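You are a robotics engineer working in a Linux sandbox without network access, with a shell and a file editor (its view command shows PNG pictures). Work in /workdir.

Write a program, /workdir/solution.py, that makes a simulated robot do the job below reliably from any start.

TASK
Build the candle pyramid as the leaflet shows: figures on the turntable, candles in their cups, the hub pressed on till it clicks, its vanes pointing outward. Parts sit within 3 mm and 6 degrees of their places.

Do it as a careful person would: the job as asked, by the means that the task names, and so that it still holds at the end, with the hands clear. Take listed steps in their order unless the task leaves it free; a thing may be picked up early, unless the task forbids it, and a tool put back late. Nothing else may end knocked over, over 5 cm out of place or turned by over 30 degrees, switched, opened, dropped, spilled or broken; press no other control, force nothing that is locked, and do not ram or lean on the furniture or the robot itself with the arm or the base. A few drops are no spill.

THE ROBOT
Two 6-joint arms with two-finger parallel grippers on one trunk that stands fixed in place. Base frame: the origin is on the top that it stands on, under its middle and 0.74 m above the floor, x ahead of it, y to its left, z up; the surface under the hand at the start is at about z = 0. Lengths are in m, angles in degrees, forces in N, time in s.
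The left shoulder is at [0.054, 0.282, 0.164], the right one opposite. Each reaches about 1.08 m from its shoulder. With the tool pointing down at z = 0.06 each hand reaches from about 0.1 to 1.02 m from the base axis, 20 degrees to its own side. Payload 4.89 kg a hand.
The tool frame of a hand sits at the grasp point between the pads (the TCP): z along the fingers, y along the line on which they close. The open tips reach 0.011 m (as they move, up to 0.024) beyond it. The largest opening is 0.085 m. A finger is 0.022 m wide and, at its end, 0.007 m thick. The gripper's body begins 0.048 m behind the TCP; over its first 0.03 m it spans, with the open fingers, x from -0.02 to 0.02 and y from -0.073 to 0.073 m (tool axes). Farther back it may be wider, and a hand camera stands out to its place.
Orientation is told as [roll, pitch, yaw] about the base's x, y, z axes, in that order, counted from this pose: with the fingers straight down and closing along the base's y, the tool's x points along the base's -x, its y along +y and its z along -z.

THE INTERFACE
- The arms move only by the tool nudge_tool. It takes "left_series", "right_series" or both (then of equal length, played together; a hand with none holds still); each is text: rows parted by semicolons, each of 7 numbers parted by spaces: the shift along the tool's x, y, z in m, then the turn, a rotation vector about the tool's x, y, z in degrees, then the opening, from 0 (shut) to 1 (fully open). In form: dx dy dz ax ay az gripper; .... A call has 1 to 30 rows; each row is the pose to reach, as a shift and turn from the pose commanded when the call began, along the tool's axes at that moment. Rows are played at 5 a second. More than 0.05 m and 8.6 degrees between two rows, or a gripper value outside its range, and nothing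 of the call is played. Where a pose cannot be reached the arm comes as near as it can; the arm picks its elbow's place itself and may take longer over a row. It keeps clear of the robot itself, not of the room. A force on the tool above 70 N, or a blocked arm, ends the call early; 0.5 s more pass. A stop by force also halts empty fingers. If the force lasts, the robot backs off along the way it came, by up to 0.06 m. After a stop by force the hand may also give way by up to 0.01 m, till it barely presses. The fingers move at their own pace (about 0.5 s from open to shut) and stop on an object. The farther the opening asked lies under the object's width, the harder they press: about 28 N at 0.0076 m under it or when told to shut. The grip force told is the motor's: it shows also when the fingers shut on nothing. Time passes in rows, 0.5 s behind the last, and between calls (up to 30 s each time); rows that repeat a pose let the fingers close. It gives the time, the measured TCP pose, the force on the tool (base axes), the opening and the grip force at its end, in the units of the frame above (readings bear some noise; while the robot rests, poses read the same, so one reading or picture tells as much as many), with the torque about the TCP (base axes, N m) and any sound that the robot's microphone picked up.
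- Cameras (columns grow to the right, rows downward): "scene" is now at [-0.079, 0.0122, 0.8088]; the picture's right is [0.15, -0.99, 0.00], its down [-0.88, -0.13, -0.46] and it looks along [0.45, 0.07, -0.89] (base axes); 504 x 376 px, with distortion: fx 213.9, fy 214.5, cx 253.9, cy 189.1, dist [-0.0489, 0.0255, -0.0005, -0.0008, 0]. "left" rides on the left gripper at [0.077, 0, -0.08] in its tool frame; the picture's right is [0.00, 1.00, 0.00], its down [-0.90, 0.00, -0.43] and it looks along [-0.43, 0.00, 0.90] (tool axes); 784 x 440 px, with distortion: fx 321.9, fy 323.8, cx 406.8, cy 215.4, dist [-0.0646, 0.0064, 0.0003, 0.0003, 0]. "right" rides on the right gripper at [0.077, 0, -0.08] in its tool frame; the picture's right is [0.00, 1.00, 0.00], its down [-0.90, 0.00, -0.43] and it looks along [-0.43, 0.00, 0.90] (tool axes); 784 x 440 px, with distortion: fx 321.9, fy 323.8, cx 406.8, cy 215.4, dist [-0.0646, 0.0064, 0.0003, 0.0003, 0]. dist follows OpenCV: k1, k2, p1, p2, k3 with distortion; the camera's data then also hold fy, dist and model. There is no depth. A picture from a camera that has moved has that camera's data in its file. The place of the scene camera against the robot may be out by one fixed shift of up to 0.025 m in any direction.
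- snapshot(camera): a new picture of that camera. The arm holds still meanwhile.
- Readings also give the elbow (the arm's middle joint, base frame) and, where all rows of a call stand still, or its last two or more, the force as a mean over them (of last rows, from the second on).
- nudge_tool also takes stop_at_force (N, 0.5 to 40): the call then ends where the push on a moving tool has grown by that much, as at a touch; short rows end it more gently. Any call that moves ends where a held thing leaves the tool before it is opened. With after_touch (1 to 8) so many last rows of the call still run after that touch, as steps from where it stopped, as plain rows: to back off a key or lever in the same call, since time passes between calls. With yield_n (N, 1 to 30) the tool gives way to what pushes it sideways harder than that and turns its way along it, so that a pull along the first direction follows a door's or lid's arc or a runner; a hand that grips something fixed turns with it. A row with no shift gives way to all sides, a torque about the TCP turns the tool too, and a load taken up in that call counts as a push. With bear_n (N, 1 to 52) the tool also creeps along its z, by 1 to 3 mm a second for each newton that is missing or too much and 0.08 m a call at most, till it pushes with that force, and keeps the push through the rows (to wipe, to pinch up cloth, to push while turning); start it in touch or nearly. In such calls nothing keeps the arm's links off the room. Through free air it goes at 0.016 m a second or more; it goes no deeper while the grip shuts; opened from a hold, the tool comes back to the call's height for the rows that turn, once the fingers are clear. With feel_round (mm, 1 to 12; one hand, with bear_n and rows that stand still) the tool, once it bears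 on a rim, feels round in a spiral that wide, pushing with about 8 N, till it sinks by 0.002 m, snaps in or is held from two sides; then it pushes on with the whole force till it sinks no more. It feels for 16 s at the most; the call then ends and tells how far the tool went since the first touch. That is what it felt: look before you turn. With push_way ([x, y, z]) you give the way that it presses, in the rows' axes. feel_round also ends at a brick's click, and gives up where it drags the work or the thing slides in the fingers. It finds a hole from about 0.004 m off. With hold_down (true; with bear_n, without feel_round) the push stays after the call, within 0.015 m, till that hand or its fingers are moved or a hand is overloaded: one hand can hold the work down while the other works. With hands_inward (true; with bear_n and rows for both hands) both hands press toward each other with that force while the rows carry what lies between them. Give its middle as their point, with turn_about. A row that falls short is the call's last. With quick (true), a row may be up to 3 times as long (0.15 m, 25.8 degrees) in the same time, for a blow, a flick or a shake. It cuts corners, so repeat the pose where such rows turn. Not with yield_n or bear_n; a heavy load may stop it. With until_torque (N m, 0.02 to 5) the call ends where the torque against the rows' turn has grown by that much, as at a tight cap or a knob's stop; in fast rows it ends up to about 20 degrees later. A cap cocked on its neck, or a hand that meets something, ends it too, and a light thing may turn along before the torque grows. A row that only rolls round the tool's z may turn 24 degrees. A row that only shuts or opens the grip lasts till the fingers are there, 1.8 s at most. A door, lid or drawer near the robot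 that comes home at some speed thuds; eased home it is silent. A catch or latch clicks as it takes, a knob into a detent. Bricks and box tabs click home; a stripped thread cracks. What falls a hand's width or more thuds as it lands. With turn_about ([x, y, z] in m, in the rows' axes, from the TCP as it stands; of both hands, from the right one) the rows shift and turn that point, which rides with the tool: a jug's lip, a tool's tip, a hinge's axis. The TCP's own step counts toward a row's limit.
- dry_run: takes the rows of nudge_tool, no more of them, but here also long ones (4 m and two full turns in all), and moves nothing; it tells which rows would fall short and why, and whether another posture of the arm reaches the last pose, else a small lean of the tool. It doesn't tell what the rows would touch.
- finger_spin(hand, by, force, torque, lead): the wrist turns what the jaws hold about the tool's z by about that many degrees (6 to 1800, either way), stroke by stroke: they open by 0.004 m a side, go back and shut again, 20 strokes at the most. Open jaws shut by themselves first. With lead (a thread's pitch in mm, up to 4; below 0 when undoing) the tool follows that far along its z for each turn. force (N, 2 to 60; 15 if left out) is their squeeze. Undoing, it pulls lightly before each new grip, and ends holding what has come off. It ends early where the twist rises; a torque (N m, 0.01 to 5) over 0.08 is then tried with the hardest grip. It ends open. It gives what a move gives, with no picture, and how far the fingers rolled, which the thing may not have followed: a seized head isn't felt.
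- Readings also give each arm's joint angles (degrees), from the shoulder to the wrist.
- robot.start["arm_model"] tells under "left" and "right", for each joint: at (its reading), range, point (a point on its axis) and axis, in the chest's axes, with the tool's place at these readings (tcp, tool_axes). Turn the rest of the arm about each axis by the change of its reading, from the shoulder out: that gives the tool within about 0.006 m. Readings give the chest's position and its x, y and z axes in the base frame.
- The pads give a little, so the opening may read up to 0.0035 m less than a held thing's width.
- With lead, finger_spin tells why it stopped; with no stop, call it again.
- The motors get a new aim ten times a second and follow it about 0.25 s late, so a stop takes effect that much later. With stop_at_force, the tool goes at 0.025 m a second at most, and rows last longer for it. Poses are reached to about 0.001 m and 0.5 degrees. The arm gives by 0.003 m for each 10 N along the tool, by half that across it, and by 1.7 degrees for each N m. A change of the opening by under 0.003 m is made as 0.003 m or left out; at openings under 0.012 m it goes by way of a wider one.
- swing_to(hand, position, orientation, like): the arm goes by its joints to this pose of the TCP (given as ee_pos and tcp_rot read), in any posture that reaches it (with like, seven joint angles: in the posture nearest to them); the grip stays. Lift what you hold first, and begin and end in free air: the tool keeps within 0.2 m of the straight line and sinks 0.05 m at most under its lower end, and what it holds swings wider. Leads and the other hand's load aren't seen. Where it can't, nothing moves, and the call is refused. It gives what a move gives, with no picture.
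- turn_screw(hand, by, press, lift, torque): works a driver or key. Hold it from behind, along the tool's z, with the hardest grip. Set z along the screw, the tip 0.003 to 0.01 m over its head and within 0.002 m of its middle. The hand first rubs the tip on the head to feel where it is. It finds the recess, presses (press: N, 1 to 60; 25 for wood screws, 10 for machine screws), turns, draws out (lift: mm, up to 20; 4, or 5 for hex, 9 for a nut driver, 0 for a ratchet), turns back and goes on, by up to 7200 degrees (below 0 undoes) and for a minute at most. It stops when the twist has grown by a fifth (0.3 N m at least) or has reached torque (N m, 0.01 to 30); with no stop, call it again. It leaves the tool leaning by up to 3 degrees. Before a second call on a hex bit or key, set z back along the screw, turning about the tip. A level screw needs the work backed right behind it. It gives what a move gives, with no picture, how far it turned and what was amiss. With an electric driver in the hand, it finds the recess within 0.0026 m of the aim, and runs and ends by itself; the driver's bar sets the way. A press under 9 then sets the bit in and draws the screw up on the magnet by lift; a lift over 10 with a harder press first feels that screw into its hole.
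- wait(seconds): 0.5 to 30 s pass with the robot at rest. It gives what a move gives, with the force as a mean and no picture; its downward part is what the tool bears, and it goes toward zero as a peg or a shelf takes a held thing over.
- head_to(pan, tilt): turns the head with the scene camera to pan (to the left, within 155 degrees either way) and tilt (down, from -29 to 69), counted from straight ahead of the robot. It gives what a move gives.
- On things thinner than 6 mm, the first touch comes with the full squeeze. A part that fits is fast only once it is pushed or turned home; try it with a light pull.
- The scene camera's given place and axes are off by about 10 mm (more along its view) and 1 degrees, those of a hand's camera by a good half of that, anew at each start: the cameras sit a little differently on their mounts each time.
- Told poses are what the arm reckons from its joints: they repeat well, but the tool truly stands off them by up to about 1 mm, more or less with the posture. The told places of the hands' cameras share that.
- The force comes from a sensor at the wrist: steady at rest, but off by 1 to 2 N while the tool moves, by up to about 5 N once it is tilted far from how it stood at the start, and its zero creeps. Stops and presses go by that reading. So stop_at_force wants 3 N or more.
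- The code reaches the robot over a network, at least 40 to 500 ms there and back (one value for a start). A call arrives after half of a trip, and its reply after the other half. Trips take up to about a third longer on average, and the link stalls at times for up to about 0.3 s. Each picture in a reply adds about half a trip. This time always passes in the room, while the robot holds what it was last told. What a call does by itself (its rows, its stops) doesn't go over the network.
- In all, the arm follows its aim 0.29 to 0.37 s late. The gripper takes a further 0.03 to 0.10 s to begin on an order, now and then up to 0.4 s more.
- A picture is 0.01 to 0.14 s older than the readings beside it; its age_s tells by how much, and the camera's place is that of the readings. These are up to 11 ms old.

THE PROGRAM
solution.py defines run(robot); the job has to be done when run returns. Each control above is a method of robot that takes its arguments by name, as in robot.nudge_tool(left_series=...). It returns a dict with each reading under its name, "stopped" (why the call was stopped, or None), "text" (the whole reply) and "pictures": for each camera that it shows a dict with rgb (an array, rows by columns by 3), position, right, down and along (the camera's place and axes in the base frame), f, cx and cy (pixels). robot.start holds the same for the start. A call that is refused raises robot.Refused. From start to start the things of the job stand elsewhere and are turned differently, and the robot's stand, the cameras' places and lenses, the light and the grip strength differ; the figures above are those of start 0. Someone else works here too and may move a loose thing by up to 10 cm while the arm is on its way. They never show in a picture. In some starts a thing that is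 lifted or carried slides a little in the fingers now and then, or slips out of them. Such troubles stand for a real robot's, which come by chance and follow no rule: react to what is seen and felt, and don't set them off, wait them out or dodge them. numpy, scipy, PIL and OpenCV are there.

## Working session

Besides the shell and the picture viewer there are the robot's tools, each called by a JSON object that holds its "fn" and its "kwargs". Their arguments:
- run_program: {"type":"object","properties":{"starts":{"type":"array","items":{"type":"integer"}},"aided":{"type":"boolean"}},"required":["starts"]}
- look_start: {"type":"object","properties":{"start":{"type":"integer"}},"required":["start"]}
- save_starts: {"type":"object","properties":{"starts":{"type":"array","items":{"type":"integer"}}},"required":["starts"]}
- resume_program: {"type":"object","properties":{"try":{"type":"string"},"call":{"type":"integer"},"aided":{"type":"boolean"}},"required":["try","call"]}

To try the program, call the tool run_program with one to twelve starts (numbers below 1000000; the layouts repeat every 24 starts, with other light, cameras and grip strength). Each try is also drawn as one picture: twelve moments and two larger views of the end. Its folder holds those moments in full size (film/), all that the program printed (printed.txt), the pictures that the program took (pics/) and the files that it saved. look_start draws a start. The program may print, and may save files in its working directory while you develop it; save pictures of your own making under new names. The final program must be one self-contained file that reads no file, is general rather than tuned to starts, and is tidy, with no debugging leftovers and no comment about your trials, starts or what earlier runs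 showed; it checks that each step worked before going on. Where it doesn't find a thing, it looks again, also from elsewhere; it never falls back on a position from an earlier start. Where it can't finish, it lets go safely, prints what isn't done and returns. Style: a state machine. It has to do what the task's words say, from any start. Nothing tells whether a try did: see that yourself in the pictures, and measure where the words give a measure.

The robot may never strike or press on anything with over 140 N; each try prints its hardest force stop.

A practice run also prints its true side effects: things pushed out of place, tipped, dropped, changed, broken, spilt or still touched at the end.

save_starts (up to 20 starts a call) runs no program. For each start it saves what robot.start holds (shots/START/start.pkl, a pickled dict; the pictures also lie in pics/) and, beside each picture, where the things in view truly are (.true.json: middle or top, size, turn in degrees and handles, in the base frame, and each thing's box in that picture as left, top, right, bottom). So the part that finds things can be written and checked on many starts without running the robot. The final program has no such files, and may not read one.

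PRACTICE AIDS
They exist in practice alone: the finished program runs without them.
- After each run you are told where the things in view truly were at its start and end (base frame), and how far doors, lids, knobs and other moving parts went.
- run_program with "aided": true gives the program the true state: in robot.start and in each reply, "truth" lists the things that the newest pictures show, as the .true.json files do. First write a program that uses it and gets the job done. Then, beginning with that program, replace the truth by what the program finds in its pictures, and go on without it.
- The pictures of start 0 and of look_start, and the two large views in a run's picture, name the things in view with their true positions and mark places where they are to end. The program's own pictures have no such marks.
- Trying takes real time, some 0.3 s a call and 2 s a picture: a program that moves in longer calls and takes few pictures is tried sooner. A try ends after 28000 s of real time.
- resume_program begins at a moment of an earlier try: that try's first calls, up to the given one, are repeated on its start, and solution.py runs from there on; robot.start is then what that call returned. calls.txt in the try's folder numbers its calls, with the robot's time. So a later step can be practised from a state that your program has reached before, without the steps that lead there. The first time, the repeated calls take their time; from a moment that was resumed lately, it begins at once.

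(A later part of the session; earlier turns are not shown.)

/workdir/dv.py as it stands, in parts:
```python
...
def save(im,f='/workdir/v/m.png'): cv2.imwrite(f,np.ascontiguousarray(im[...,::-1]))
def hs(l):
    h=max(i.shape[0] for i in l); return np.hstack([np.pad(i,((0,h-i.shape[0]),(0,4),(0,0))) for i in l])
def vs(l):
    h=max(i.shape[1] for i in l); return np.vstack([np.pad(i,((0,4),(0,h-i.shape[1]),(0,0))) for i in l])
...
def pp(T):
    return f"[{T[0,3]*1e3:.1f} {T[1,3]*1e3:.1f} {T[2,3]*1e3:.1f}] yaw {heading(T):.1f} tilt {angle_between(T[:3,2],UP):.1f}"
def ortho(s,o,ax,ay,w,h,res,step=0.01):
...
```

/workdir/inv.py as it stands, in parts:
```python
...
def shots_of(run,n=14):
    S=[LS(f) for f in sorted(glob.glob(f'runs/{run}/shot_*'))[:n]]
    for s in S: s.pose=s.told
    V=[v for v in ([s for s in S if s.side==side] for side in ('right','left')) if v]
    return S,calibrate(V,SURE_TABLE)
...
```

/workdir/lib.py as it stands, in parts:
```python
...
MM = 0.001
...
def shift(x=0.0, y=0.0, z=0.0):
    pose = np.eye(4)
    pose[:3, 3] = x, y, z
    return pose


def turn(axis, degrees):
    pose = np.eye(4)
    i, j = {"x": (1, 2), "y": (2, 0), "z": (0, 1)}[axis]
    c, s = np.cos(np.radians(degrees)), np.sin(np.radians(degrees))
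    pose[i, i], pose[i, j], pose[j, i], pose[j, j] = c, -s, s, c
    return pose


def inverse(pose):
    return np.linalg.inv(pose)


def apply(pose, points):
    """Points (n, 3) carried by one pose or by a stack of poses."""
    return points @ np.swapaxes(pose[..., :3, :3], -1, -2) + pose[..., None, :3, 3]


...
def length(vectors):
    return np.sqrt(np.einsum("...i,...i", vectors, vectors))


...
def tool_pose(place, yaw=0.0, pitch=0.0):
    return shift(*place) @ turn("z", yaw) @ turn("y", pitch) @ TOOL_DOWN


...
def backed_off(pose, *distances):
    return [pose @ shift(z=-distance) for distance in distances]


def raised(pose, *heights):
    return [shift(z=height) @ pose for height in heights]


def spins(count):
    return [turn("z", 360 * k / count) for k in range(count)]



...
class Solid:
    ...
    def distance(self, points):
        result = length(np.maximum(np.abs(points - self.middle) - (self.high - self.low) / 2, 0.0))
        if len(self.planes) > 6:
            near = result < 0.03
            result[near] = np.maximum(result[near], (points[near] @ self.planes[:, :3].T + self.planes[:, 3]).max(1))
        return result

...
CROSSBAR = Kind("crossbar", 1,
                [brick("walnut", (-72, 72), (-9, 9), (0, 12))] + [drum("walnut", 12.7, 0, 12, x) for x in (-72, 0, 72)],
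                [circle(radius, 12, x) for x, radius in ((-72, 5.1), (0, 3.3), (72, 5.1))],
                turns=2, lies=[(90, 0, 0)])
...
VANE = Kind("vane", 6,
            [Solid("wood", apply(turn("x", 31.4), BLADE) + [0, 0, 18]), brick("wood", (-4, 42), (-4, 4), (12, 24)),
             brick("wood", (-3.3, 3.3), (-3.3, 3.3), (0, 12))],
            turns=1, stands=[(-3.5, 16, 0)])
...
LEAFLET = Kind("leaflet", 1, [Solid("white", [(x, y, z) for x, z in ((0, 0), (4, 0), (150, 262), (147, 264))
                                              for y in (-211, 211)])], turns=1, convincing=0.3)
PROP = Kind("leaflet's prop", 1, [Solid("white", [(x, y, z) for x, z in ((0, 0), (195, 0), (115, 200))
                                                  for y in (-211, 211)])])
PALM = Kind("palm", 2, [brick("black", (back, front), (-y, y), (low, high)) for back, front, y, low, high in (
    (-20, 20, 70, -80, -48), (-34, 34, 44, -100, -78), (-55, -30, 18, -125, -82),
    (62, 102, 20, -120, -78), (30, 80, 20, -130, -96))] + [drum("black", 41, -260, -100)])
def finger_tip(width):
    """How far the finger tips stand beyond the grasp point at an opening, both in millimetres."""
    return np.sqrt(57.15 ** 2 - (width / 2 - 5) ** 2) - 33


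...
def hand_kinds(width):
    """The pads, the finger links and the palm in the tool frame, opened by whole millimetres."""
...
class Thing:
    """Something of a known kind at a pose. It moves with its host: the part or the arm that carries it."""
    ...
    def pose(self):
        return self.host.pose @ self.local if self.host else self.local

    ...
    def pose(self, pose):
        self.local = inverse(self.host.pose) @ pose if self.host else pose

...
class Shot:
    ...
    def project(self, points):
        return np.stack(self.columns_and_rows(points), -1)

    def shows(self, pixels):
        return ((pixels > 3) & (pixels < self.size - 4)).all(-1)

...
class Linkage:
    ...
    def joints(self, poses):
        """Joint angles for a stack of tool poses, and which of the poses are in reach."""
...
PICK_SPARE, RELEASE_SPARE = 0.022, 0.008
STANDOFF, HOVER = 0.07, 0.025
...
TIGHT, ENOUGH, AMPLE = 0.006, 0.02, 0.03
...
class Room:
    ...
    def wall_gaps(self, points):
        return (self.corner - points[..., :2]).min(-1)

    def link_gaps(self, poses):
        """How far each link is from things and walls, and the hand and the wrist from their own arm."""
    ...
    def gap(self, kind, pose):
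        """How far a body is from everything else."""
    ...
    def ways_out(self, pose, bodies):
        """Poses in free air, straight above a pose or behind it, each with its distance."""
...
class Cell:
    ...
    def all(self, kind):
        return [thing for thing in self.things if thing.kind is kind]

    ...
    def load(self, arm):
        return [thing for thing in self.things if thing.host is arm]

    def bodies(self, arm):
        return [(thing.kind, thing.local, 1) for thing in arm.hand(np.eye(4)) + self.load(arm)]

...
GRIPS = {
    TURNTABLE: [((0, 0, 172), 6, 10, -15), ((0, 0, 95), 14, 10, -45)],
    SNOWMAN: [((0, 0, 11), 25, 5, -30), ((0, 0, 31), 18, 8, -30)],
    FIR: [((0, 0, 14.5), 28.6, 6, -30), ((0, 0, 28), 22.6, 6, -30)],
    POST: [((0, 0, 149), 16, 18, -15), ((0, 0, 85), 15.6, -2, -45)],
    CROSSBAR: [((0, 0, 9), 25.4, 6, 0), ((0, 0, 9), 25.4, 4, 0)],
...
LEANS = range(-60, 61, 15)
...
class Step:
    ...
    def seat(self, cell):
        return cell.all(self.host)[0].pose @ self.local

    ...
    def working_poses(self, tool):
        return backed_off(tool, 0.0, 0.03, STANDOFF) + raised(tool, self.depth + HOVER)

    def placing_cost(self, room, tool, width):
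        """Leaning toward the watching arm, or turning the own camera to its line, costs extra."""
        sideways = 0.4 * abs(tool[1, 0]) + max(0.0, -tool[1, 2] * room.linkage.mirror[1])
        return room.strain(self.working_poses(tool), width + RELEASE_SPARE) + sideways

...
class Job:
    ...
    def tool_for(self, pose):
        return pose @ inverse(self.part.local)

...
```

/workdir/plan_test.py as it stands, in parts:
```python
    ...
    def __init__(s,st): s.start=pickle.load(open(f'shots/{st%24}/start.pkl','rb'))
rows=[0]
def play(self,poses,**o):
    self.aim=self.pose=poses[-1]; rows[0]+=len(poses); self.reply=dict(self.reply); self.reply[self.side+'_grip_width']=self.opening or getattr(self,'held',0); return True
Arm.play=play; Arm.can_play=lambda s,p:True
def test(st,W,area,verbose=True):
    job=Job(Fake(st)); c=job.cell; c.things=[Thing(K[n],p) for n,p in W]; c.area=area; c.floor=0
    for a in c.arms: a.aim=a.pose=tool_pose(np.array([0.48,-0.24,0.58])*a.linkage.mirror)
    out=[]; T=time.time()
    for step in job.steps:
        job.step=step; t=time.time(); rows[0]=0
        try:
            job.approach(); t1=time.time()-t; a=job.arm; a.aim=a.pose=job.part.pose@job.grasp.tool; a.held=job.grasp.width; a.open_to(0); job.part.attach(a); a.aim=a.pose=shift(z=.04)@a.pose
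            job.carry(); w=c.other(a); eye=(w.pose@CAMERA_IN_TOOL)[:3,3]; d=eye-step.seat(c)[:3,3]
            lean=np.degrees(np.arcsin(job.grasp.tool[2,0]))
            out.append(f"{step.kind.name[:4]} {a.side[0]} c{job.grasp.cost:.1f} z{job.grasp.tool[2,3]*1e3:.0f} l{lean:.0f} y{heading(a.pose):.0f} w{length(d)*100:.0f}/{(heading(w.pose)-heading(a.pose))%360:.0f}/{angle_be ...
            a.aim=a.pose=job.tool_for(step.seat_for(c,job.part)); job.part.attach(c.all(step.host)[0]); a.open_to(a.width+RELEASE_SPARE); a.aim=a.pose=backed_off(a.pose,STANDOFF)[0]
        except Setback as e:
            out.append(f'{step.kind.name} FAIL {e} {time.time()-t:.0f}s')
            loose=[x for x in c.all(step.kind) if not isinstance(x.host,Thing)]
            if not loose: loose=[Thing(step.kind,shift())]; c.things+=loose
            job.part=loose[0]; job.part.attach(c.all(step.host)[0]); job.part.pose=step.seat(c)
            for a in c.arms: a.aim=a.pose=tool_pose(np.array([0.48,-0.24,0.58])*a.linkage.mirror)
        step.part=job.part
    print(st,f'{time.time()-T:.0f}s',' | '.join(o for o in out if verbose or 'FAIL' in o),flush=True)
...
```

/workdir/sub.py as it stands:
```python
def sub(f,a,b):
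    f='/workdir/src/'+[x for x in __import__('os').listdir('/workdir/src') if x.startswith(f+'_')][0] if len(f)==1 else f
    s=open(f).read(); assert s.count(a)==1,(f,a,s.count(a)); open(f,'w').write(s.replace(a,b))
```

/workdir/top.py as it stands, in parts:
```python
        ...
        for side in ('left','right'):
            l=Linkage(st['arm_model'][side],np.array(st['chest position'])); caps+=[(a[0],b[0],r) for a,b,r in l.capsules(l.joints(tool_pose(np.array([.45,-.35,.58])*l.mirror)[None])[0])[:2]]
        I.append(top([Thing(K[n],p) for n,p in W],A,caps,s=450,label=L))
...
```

View /workdir/v/m.png

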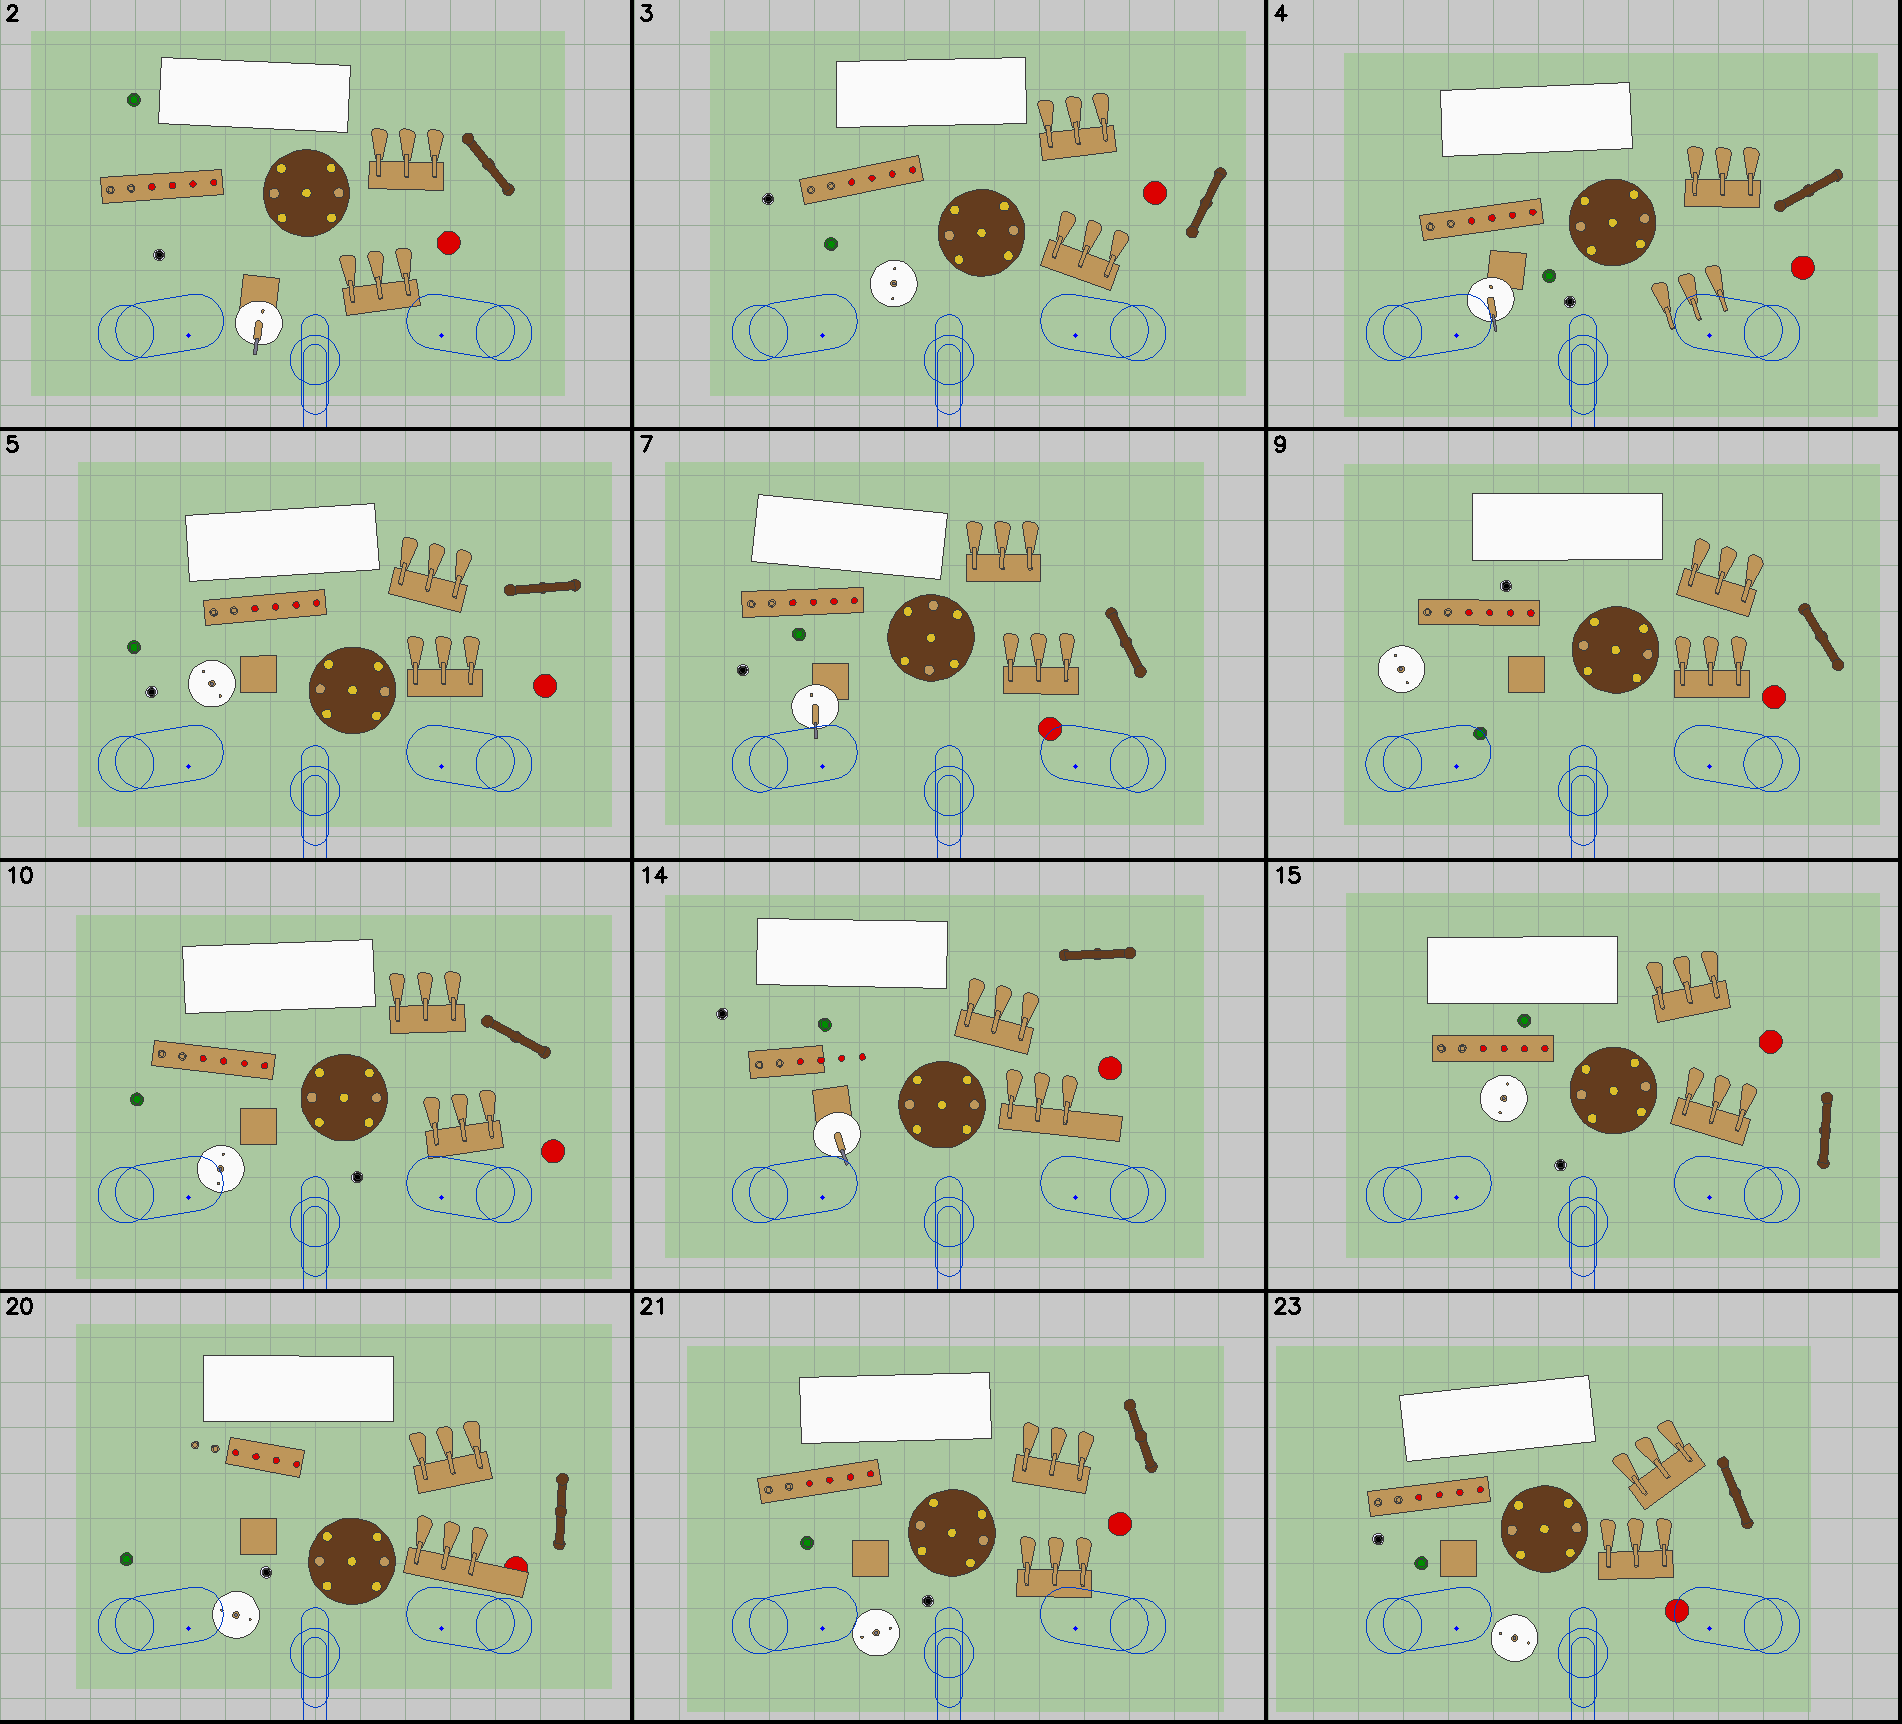

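```bash
cd /workdir && export OMP_NUM_THREADS=1 && cat > why.py <<'E'
from dv import *
LN=[f'{l}-{w}' for l in ('shoulder','upper','elbow','fore','wr1','wr2') for w in ('things','wall')]+[f'{h}~{l}' for l in ('foot','shoulder','upper','elbow') for h in ('hand','wrist')]+['wrist-floor']
def why(cell,arm,room,poses,width,extra=()):
    poses=np.array(poses); ang,ok=room.linkage.joints(poses)
    if not ok.all():
        bad=((ang<room.linkage.limits[:,0])|(ang>room.linkage.limits[:,1])).any(0); return -1,'reach'+''.join(map(str,np.where(bad)[0]))
    G=(room.link_gaps(poses)+room.allowance).min(1); R=[(G.min(),LN[G.argmin()])]
    for (kind,local,w),n in zip([(k,np.eye(4),w) for k,w in zip(hand_kinds(round(width/MM)),(4,1,1))]+list(extra),('pads','links','palm','load')):
        for i,p in enumerate(poses):
            g=room.gap(kind,p@local); R.append((w*g,n,i,kind,p@local))
    r=min(R,key=lambda r:r[0])
    if len(r)>2 and r[0]<AMPLE:
        kind,p=r[3:]; C=apply(p,kind.corners); o=[(C[:,2].min(),'floor'),(room.wall_gaps(C).min(),'wall')]
        for t in cell.things+[Thing(PROP,l.pose) for l in cell.all(LEAFLET)]:
            if t.host is arm or t is getattr(room,'without',None): continue
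            o.append((min(s.distance(apply(inverse(p)@t.pose,t.kind.skin)).min() for s in kind.solids),t.kind.name))
        m=min(o); nm=m[1] if m[0]<r[0]/(4 if r[1]=='pads' else 1)+1e-4 else 'robot'
        return r[0],f'{r[1]}{r[2]}/{nm[:7]}'
    return r[:2]
def table(cell,step,part):
    print('  ',part.kind.name,pp(part.pose),'seat',pp(step.seat(cell)))
    turns=spins({VANE:1,CROSSBAR:2}.get(part.kind,24))
    for arm in cell.arms:
        room=cell.room(arm,without=part); room.without=part
        for (at,width,depth,_) in GRIPS[part.kind]:
          for back in range(1+(part.kind is VANE)):
            o=[]
            for lean in LEANS:
                tool=tool_pose(np.array(at)*MM,180*back,lean)@shift(z=(depth-finger_tip(width))*MM)
                if min(s.distance(apply(inverse(tool),part.kind.skin)).min() for s in PALM.solids)<TIGHT: continue
                a=max(why(cell,arm,room,backed_off(part.pose@s@tool,0,.03,STANDOFF)+raised(part.pose@s@tool,.04),width*MM+PICK_SPARE) for s in turns)
                b=max(why(cell,arm,room,step.working_poses(step.seat(cell)@s@tool),width*MM+RELEASE_SPARE) for s in turns)
                f=lambda a:f'{a[0]*1e3:.0f}' if a[0]>=TIGHT else f'{max(a[0]*1e3,-99):.0f}{a[1]}'
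                o.append(f'{lean}: {f(a)} > {f(b)}')
            print('    ',arm.side[0],at,'b'*back,' | '.join(o))
E
python - <<'E'
from sub import sub
sub('plan_test.py',"            loose=[x for x","""            if WHY:
                import why; print(st,step.kind.name,e)
                if job.holding:
                    a=job.arm; room=c.room(a); print('   now',a.side,pp(a.pose),why.why(c,a,room,[a.pose],a.width,c.bodies(a)[3:]),[round(d,2) for d,_ in room.ways_out(a.pose,c.bodies(a))],[why.why(c,a,room,raised(a.pose,h),a.width,c.bodies(a)[3:]) for h in (.05,.1,.18,.26)])
                    tools=[job.tool_for(step.seat(c)@s) for s in spins(step.kind.turns or 24)]
                    for tl in sorted(tools,key=lambda tl:step.placing_cost(room,tl,a.width))[:2]:
                        g=raised(tl,step.depth+HOVER)[0]; print('   goal',pp(g),step.placing_cost(room,tl,a.width),why.why(c,a,room,[g],a.width,c.bodies(a)[3:]),[round(d,2) for d,_ in room.ways_out(g,c.bodies(a))],[why.why(c,a,room,raised(g,h),a.width,c.bodies(a)[3:]) for h in (.05,.1,.18,.26)])
                else:
                    for p in c.loose(step.kind)[:1]: why.table(c,step,p)
                return
            loose=[x for x""")
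sub('plan_test.py',"rows=[0]\n","rows=[0]\nimport os; WHY=os.environ.get('WHY')\n")
E
(WHY=1 python plan_test.py 2 3 9 15 23 > v/o1.txt 2>&1 &) ; WHY=1 python plan_test.py 10 11 22 14 21 20 > v/o2.txt 2>&1; sleep 45; cat v/o1.txt v/o2.txt | sed 's/np.float64(\(-\?0\.[0-9][0-9][0-9]\)[0-9]*)/\1/g'
```

```text
2 fir there is no way to take the fir
   fir [578.2 402.5 -0.2] yaw -3.8 tilt 0.1 seat [337.8 18.6 43.7] yaw 90.4 tilt 0.0
     r (0, 0, 14.5)  -60: -30wr1-things > 2palm0/vane | -45: -10wr1-things > 30 | -30: 0pads2/leaflet > 30 | -15: -99reach25 > 5palm3/turntab | 0: -99reach25 > 0palm0/turntab | 15: -99reach25 > 1palm0/turntab | 30: 0links0/leaflet > 3pads0/turntab | 45: -17fore-things > 26 | 60: -38wr1-things > 12
     r (0, 0, 28)  -60: -23wr1-things > 15 | -45: -4wr1-things > 30 | -30: 0pads2/leaflet > 30 | -15: -99reach25 > 5palm3/turntab | 0: -99reach25 > 0palm0/turntab | 15: -99reach25 > 1palm0/turntab | 30: 0links0/leaflet > 1pads0/turntab | 45: -11fore-things > 26 | 60: -28wr1-things > 24
     l (0, 0, 14.5)  -60: -26palm0/floor > 10 | -45: 0pads2/leaflet > 30 | -30: 0pads2/leaflet > 30 | -15: 16 > 5palm3/turntab | 0: 10 > 0palm0/turntab | 15: 9 > 1palm0/turntab | 30: 0pads2/leaflet > 3pads0/turntab | 45: 0pads2/leaflet > 28 | 60: -4wr2-things > 25
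     l (0, 0, 28)  -60: -12palm0/floor > 21 | -45: 0pads2/leaflet > 30 | -30: 0pads2/leaflet > 30 | -15: 21 > 5palm3/turntab | 0: 12 > 0palm0/turntab | 15: 9 > 1palm0/turntab | 30: 0pads2/leaflet > 1palm0/turntab | 45: 0pads2/leaflet > 26 | 60: 0links0/leaflet > 28
3 snowman there is no way to take the snowman
   snowman [357.9 401.6 0.3] yaw -11.1 tilt 0.2 seat [249.7 -75.0 43.6] yaw -85.3 tilt 0.0
     r (0, 0, 11)  -60: -28palm0/floor > 5links0/turntab | -45: 0links0/post > 28 | -30: 8 > 30 | -15: 18 > 5palm0/turntab | 0: 30 > 0palm0/turntab | 15: 18 > 1palm0/turntab | 30: 8 > 5pads0/turntab | 45: 0links0/post > 27 | 60: -21wr2-things > 1palm0/turntab
     r (0, 0, 31)  -60: -10palm0/floor > 5links0/turntab | -45: 0links1/post > 30 | -30: 9 > 30 | -15: 18 > 4palm0/turntab | 0: 30 > 0palm0/turntab | 15: 18 > 1palm0/turntab | 30: 9 > 1palm0/turntab | 45: 0links1/post > 23 | 60: -3wr2-things > 0palm0/turntab
     l (0, 0, 11)  -60: -28palm0/floor > 10 | -45: 0links0/post > 10 | -30: 0links2/post > 22 | -15: 7 > 5palm0/turntab | 0: -8wr1-wall > 0palm0/turntab | 15: 7 > 1palm0/turntab | 30: 0links2/post > 1palm0/turntab | 45: 0links0/post > 17 | 60: 0pads2/post > 1palm0/turntab
     l (0, 0, 31)  -60: -10palm0/floor > 8 | -45: 0links1/post > 4pads0/turntab | -30: 0links2/post > 25 | -15: 9 > 4palm0/turntab | 0: -8wr1-wall > 0palm0/turntab | 15: 11 > 1palm0/turntab | 30: 0links2/post > 1palm0/turntab | 45: 0links1/post > 16 | 60: 0pads2/post > 9
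9 snowman there is no way to take the snowman
   snowman [456.0 170.9 0.3] yaw 2.8 tilt 0.9 seat [346.2 -77.2 43.8] yaw 82.2 tilt 0.0
     r (0, 0, 11)  -60: -29palm0/floor > 15 | -45: 0pads1/candle > 25 | -30: 0palm0/leaflet > 30 | -15: 13 > 5palm0/turntab | 0: 27 > 0palm0/turntab | 15: 24 > 1palm0/turntab | 30: 6 > 5pads0/turntab | 45: 0pads1/candle > 26 | 60: 0pads0/long ra > 22
     r (0, 0, 31)  -60: -10palm0/floor > 30 | -45: 0pads2/candle > 30 | -30: 3links0/candle > 30 | -15: 18 > 4palm0/turntab | 0: 30 > 0palm0/turntab | 15: 30 > 1palm0/turntab | 30: 15 > 1palm0/turntab | 45: 0pads2/candle > 25 | 60: 0pads1/candle > 30
     l (0, 0, 11)  -60: -27palm0/floor > 11 | -45: 0pads2/candle > 25 | -30: 0palm0/leaflet > 30 | -15: 13 > 5palm0/turntab | 0: 27 > 0palm0/turntab | 15: 24 > 1palm0/turntab | 30: 6 > 5pads0/turntab | 45: 0pads2/candle > 26 | 60: 0pads0/long ra > 11
     l (0, 0, 31)  -60: -11palm0/floor > 8 | -45: 0pads2/candle > 30 | -30: 3links0/candle > 30 | -15: 18 > 4palm0/turntab | 0: 30 > 0palm0/turntab | 15: 30 > 1palm0/turntab | 30: 15 > 1palm0/turntab | 45: 0pads2/candle > 25 | 60: 0pads2/candle > 13
15 fir there is no way to take the fir
   fir [447.6 130.2 -0.5] yaw 1.0 tilt 0.4 seat [259.0 -72.2 43.2] yaw 97.4 tilt 0.0
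     r (0, 0, 14.5)  -60: -26palm0/floor > 6wr2-things | -45: 0pads0/long ra > 27 | -30: 0pads2/candle > 30 | -15: 18 > 5palm3/turntab | 0: 30 > 0palm0/turntab | 15: 18 > 1palm1/turntab | 30: 0pads2/candle > 3pads0/turntab | 45: 0pads0/long ra > 26 | 60: 0pads0/long ra > 6wr2-things
     r (0, 0, 28)  -60: -12palm0/floor > 6wr2-things | -45: 0pads1/candle > 30 | -30: 5palm0/candle > 30 | -15: 22 > 5palm3/turntab | 0: 30 > 0palm0/turntab | 15: 22 > 1palm0/turntab | 30: 5palm0/candle > 1palm0/turntab | 45: 0pads1/candle > 26 | 60: 0pads2/candle > 6wr2-things
     l (0, 0, 14.5)  -60: -26palm0/floor > 3pads0/turntab | -45: 0pads2/candle > 3pads3/turntab | -30: 0pads2/candle > 23 | -15: 18 > 5palm3/turntab | 0: 30 > 0palm0/turntab | 15: 18 > 1palm1/turntab | 30: 0pads2/candle > 3pads0/turntab | 45: 0pads2/candle > 17 | 60: 0pads1/candle > 0palm0/snowman
     l (0, 0, 28)  -60: -13palm0/floor > 12 | -45: 0pads2/candle > 7 | -30: 5palm0/candle > 23 | -15: 22 > 5palm3/turntab | 0: 30 > 0palm0/turntab | 15: 22 > 1palm0/turntab | 30: 5palm0/candle > 1pads0/turntab | 45: 0pads2/candle > 18 | 60: 0pads1/candle > 9
23 snowman there is no way to take the snowman
   snowman [253.0 454.7 0.9] yaw -19.6 tilt 0.6 seat [308.4 87.0 43.9] yaw 92.3 tilt 0.0
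     r (0, 0, 11)  -60: -27palm0/floor > 15 | -45: 0pads2/post > 25 | -30: 0links1/post > 30 | -15: 1links3/post > 5palm0/turntab | 0: -99reach25 > 0palm0/turntab | 15: 1links3/post > 1palm0/turntab | 30: 0links1/post > 5pads0/turntab | 45: 0pads2/post > 23 | 60: -1wr2-things > 20
     r (0, 0, 31)  -60: -8palm0/floor > 21 | -45: 0pads2/post > 30 | -30: 0links1/post > 30 | -15: 2links0/post > 4palm0/turntab | 0: -99reach25 > 0palm0/turntab | 15: 2links0/post > 1palm0/turntab | 30: 0links1/post > 1palm0/turntab | 45: 0pads2/post > 24 | 60: 0pads2/post > 21
     l (0, 0, 11)  -60: -27palm0/floor > 0palm0/candle | -45: 0pads2/post > 23 | -30: 2links3/post > 30 | -15: 0palm0/post > 5palm0/turntab | 0: -99reach25 > 0palm0/turntab | 15: 0palm0/post > 1palm0/turntab | 30: 0links1/post > 5pads0/turntab | 45: 0pads2/post > 23 | 60: 0links0/long ra > 11
     l (0, 0, 31)  -60: -8palm0/floor > 0palm0/candle | -45: 0pads2/post > 22 | -30: 3links0/post > 30 | -15: 2links3/post > 4palm0/turntab | 0: -99reach25 > 0palm0/turntab | 15: 0palm1/post > 1palm0/turntab | 30: 0links1/post > 1palm0/turntab | 45: 0pads2/post > 24 | 60: 0pads2/post > 21
10 turntable there is no way to the seat
   now left [121.2 200.2 144.2] yaw -69.5 tilt 135.3 (0.023, 'elbow-wall') [0.0, 0.05] [(0.001, 'elbow-wall'), (-0.012, 'elbow-wall'), (-0.021, 'elbow-wall'), (-0.017, 'elbow-wall')]
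   goal [271.3 -56.4 164.1] yaw 119.7 tilt 135.0 0.3924611877796509 (0.024, 'load0/base') [0.0, 0.05] [(0.028, 'elbow-wall'), (-0.003, 'elbow-wall'), (-0.035, 'elbow-wall'), (-0.049, 'elbow-wall')]
   goal [281.1 -73.8 164.1] yaw -60.3 tilt 135.0 inf (-1, 'reach5') [0.0] [(-1, 'reach5'), (-1, 'reach5'), (-1, 'reach5'), (-1, 'reach5')]
11 turntable there is no way to the seat
   now right [134.6 -16.3 224.6] yaw -8.9 tilt 165.1 (-0.038, 'load0/robot') [0.0] [(-0.008, 'load0/robot'), (0.03, 'links'), (0.03, 'links'), (0.03, 'links')]
   goal [339.8 36.6 244.3] yaw -7.0 tilt 165.0 0.047143216189463794 (0.024, 'load0/base') [0.0, 0.05, 0.11, 0.18, 0.26, 0.05, 0.11, 0.18, 0.26] [(0.03, 'links'), (0.03, 'links'), (0.03, 'links'), (0.03, 'links')]
   goal [332.5 37.5 244.3] yaw 173.0 tilt 165.0 0.07875215443244192 (0.024, 'load0/base') [0.0, 0.05, 0.11, 0.18, 0.26, 0.36, 0.05, 0.11, 0.18, 0.26, 0.36] [(0.03, 'links'), (0.03, 'links'), (0.03, 'links'), (0.03, 'links')]
22 turntable there is no way to the seat
   now left [142.1 48.9 232.8] yaw -70.2 tilt 165.0 (-0.017, 'load0/robot') [0.0] [(0.008, 'load0/robot'), (0.03, 'links'), (0.03, 'links'), (0.03, 'links')]
   goal [375.9 6.6 244.5] yaw 178.8 tilt 165.0 0.007990278791130696 (0.024, 'load0/base') [0.0, 0.05, 0.11, 0.18, 0.26, 0.36, 0.05, 0.11, 0.18, 0.26, 0.36] [(0.03, 'links'), (0.03, 'links'), (0.03, 'links'), (0.03, 'links')]
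   goal [383.2 6.5 244.5] yaw -1.2 tilt 165.0 0.01330965298228606 (0.024, 'load0/base') [0.0, 0.05, 0.11, 0.18, 0.26, 0.05, 0.11, 0.18, 0.26] [(0.03, 'links'), (0.03, 'links'), (0.03, 'links'), (0.03, 'links')]
14 candle there is no way to the seat
   now left [367.3 187.5 105.8] yaw -84.0 tilt 149.4 (0.03, 'links') [0.0, 0.05, 0.11, 0.18, 0.26, 0.36, 0.05, 0.11, 0.18, 0.26, 0.36] [(0.03, 'links'), (0.03, 'links'), (0.03, 'links'), (0.03, 'links')]
   goal [200.8 72.1 112.7] yaw 164.7 tilt 150.0 0.18783196089859025 (0.024, 'load0/base') [0.0, 0.05, 0.05] [(0.03, 'links'), (0.013, 'elbow-wall'), (-0.014, 'elbow-wall'), (-0.022, 'elbow-wall')]
   goal [201.3 73.3 112.7] yaw 149.7 tilt 150.0 0.4202006771765182 (0.024, 'load0/base') [0.0, 0.05] [(0.023, 'links0/crossba'), (-0.002, 'elbow-wall'), (-0.029, 'elbow-wall'), (-0.034, 'elbow-wall')]
21 candle there is no way to the seat
   now left [398.3 168.8 105.9] yaw -87.2 tilt 149.6 (0.022, 'load0/long ra') [0.0, 0.05, 0.11, 0.18, 0.26, 0.36, 0.05, 0.11, 0.18, 0.26, 0.36] [(0.03, 'links'), (0.03, 'links'), (0.03, 'links'), (0.03, 'links')]
   goal [221.3 61.0 112.8] yaw 166.5 tilt 150.0 0.7598865415968816 (0.024, 'load0/base') [0.0, 0.05] [(0.019, 'elbow-wall'), (-0.014, 'elbow-wall'), (-0.044, 'elbow-wall'), (-0.053, 'elbow-wall')]
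   goal [231.3 59.9 112.8] yaw 1.5 tilt 150.0 inf (np.float64(0.0), 'links0/crossba') [0.0] [(np.float64(0.0), 'links0/crossba'), (0.015, 'links0/turntab'), (0.03, 'links'), (0.03, 'links')]
20 candle there is no way to take the candle
   candle [428.0 86.0 7.5] yaw -15.5 tilt 0.5 seat [148.8 -26.5 16.2] yaw 89.4 tilt 0.0
     r (0, 0, 50)  -60: 1links0/candle > 0pads2/turntab | -45: 2links0/candle > 0pads2/turntab | -30: 11 > 0pads2/post | -15: 21 > 4links0/robot | 0: 27 > 0palm0/crossba | 15: 21 > 0palm0/crossba | 30: 11 > 0pads2/post | 45: 2links0/candle > 0pads2/turntab | 60: 1links0/candle > 0pads2/turntab
     r (0, 0, 45)  -60: 5links0/candle > 0pads2/turntab | -45: 9 > 0pads2/turntab | -30: 14 > 0pads2/post | -15: 22 > 4links0/robot | 0: 30 > 0palm0/crossba | 15: 22 > 1palm0/crossba | 30: 14 > 0pads2/post | 45: 9 > 0pads2/turntab | 60: 11 > 0pads2/turntab
     l (0, 0, 50)  -60: 1links0/candle > 0pads1/post | -45: 5links0/candle > 0pads2/turntab | -30: 11 > 0pads2/post | -15: 21 > 4links0/robot | 0: 27 > 0palm0/crossba | 15: 21 > 0palm0/crossba | 30: 11 > 0pads2/post | 45: 5links0/candle > 0pads2/turntab | 60: 8 > 0pads2/turntab
     l (0, 0, 45)  -60: 5links0/candle > 0pads1/post | -45: 18 > 0pads2/turntab | -30: 14 > 0pads2/post | -15: 22 > 0links1/crossba | 0: 30 > 0palm0/crossba | 15: 22 > 0palm0/crossba | 30: 14 > 0pads2/post | 45: 18 > 0pads2/turntab | 60: 21 > 0pads2/turntab
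```

```bash
cd /workdir && export OMP_NUM_THREADS=1 && cat > t8.py <<'E'
from inv import *
S,B=shots_of('020_start35')
st=pickle.load(open('shots/11/start.pkl','rb')); print(st['arm_model']['left']['range'])
I=[]
for s in S:
    p=np.array([0.03,0,0.08]); c=s.project(p)
    if s.shows(c) and s.local(p)[2]>0:
        r=int(0.16/length(s.local(p))*322); im=s.rgb.copy()
        box=[max(0,int(c[0])-r),max(0,int(c[1])-r),min(784,int(c[0])+r),min(440,int(c[1])+r)]
        im=cv2.resize(im[box[1]:box[3],box[0]:box[2]],None,fx=190/r,fy=190/r,interpolation=cv2.INTER_CUBIC)[::-1,::-1].copy()
        im=(255*(im/255)**0.6).astype(np.uint8)
        cv2.putText(im,f'{S.index(s)} {np.round(s.pose[:3,3],2)}',(3,15),0,.5,(255,255,0)); I.append(im)
save(vs([hs(I[i:i+5]) for i in range(0,len(I),5)]))
E
python t8.py
```

```text
[[-170.0, 170.0], [-95.0, 112.0], [0.0, 0.0], [2.0, 164.0], [-66.0, 273.0], [-170.0, 170.0], [-175.0, 175.0]]
```

View /workdir/v/m.png

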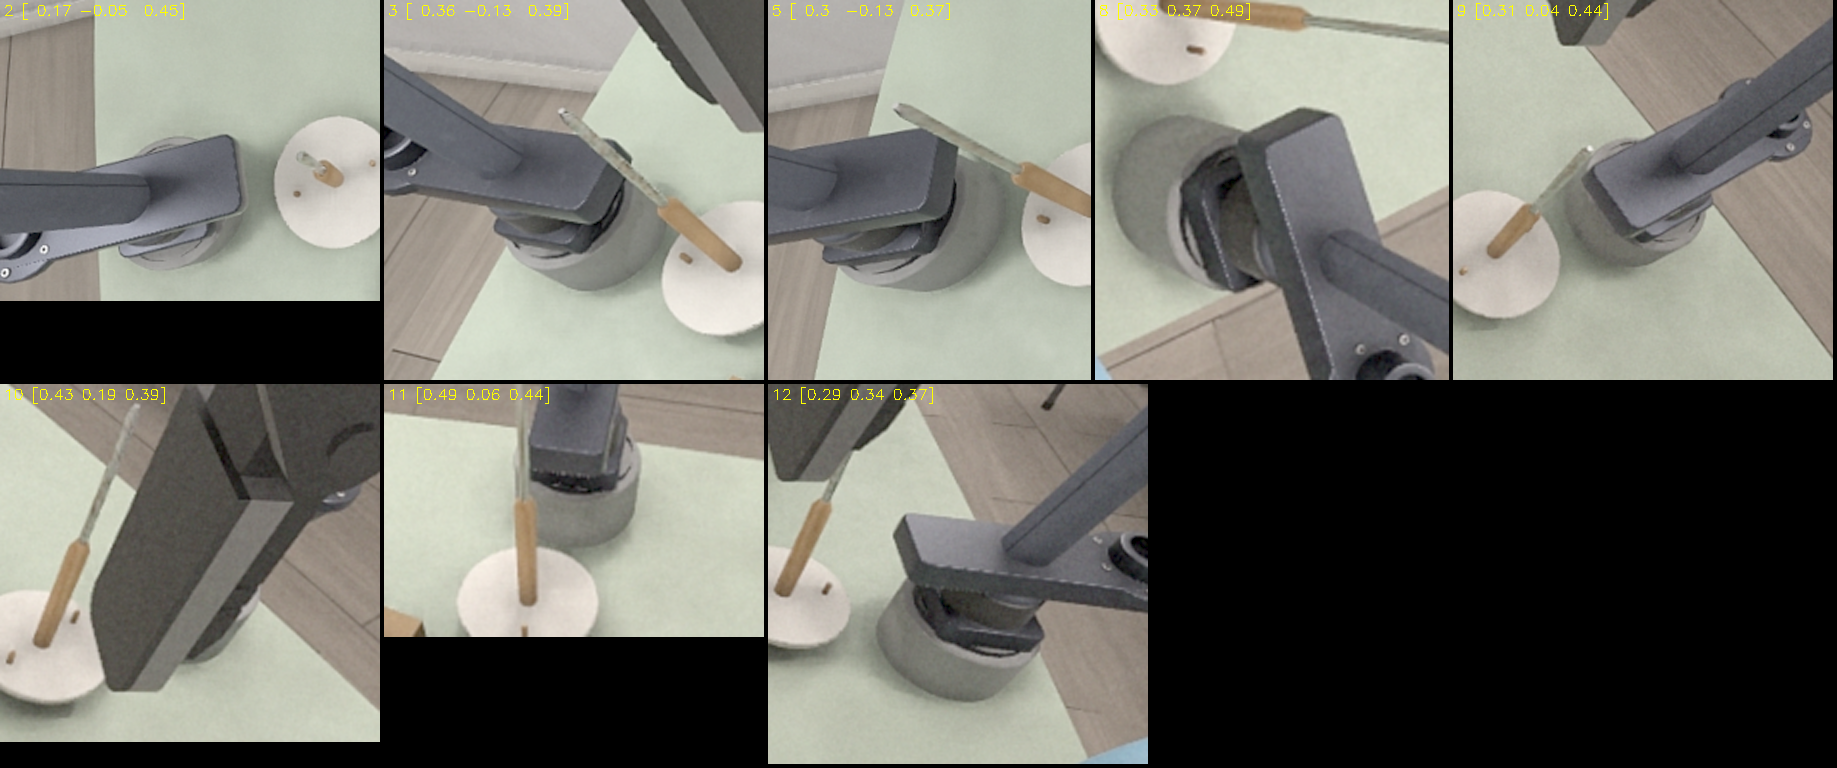

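```bash
cd /workdir && export OMP_NUM_THREADS=1 && cat > t8.py <<'E'
from inv import *
S,B=shots_of('020_start35')
for L in range(24): print(pickle.load(open(f'shots/{L}/start.pkl','rb'))['head pan, tilt'],end=' ')
st=pickle.load(open('shots/11/start.pkl','rb')); pan=st['head pan, tilt'][0]
R=turn('z',pan)[:3,:3]
for s in S: s.rgb=(255*(s.rgb/255)**0.6).astype(np.uint8)
save(vs([hs([ortho(S[i],[0,0,z],R[:,0],R[:,1],.09,(-.07,.07),.0005) for i in (2,3,5,11,12)]) for z in (.08,.09,.1)]))
E
python t8.py
```

```text
[8.5, 62.7] Traceback (most recent call last):
  File "/workdir/t8.py", line 3, in <module>
    for L in range(24): print(pickle.load(open(f'shots/{L}/start.pkl','rb'))['head pan, tilt'],end=' ')
                              ~~~~~~~~~~~~~~~~~~~~~~~~~~~~~~~~~~~~~~~~~~~~~~^^^^^^^^^^^^^^^^^^
KeyError: 'head pan, tilt'
```

View /workdir/v/m.png

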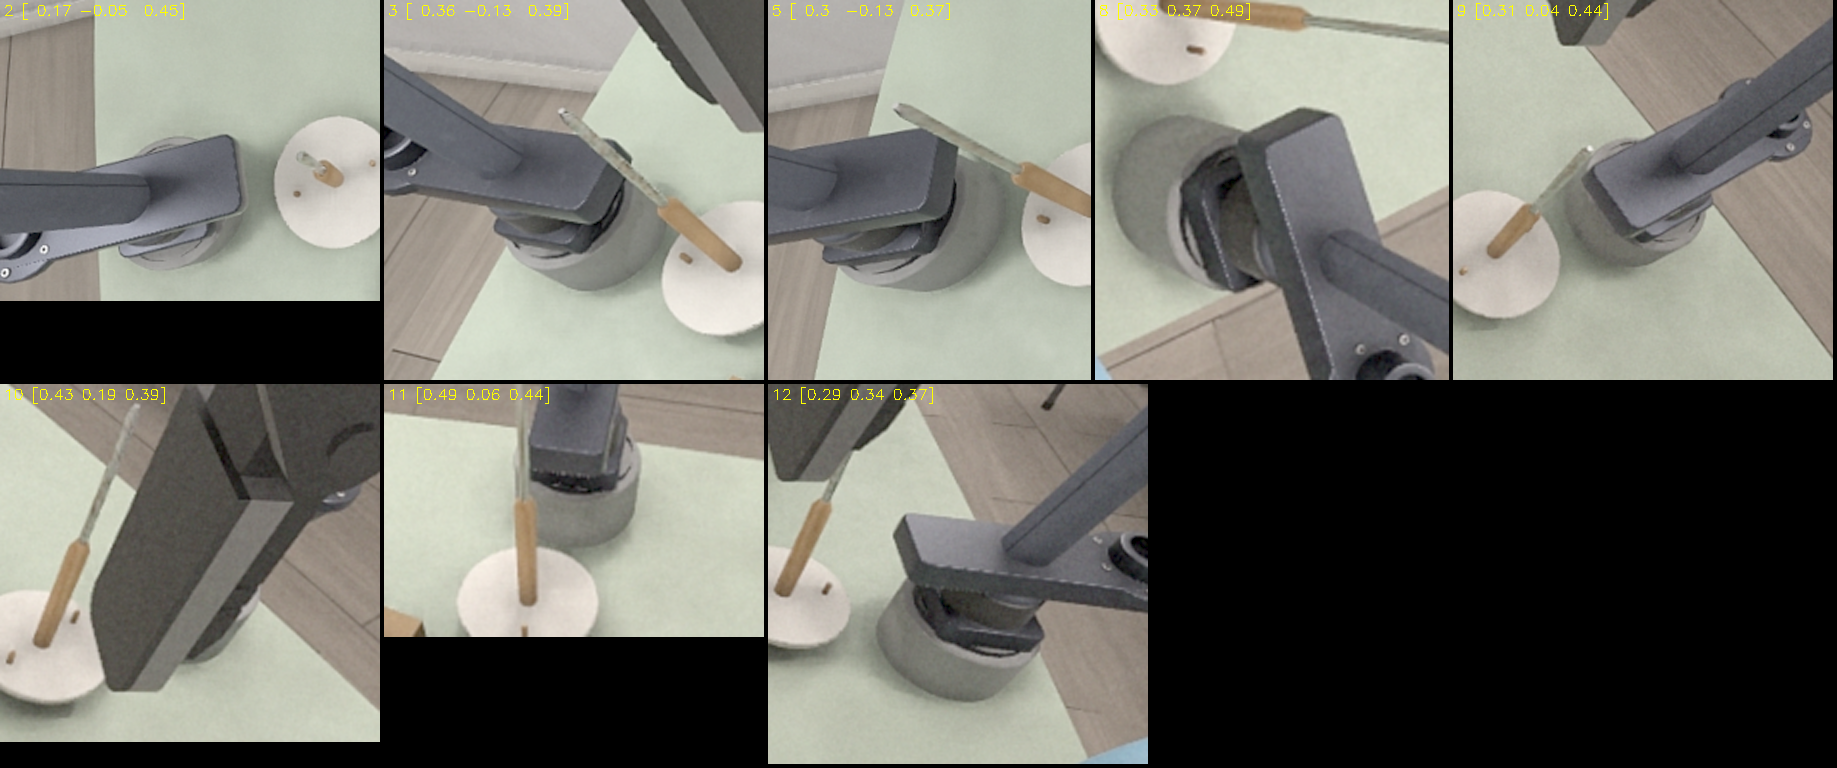

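```bash
cd /workdir && export OMP_NUM_THREADS=1 && cat > t8.py <<'E'
from inv import *
S,B=shots_of('020_start35')
def pan_of(L):
    st=pickle.load(open(f'shots/{L}/start.pkl','rb')); a=st['pictures']['scene']['along']; return round(float(np.degrees(np.arctan2(a[1],a[0]))),1)
print([pan_of(L) for L in range(24)])
R=np.eye(3)
for s in S: s.rgb=(255*(s.rgb/255)**0.6).astype(np.uint8)
save(vs([hs([ortho(S[i],[0,0,z],R[:,0],R[:,1],.09,(-.07,.07),.0005) for i in (2,3,11,12)]) for z in (.085,.1)]))
E
python t8.py
```

```text
[8.5, -28.9, 5.6, -29.3, -25.4, -7.3, 25.8, 42.0, -34.6, 59.8, -16.3, -34.8, 46.0, 18.4, 2.8, 54.9, 7.9, 14.1, 14.3, 64.8, -2.5, 6.2, -9.4, 16.4]
```

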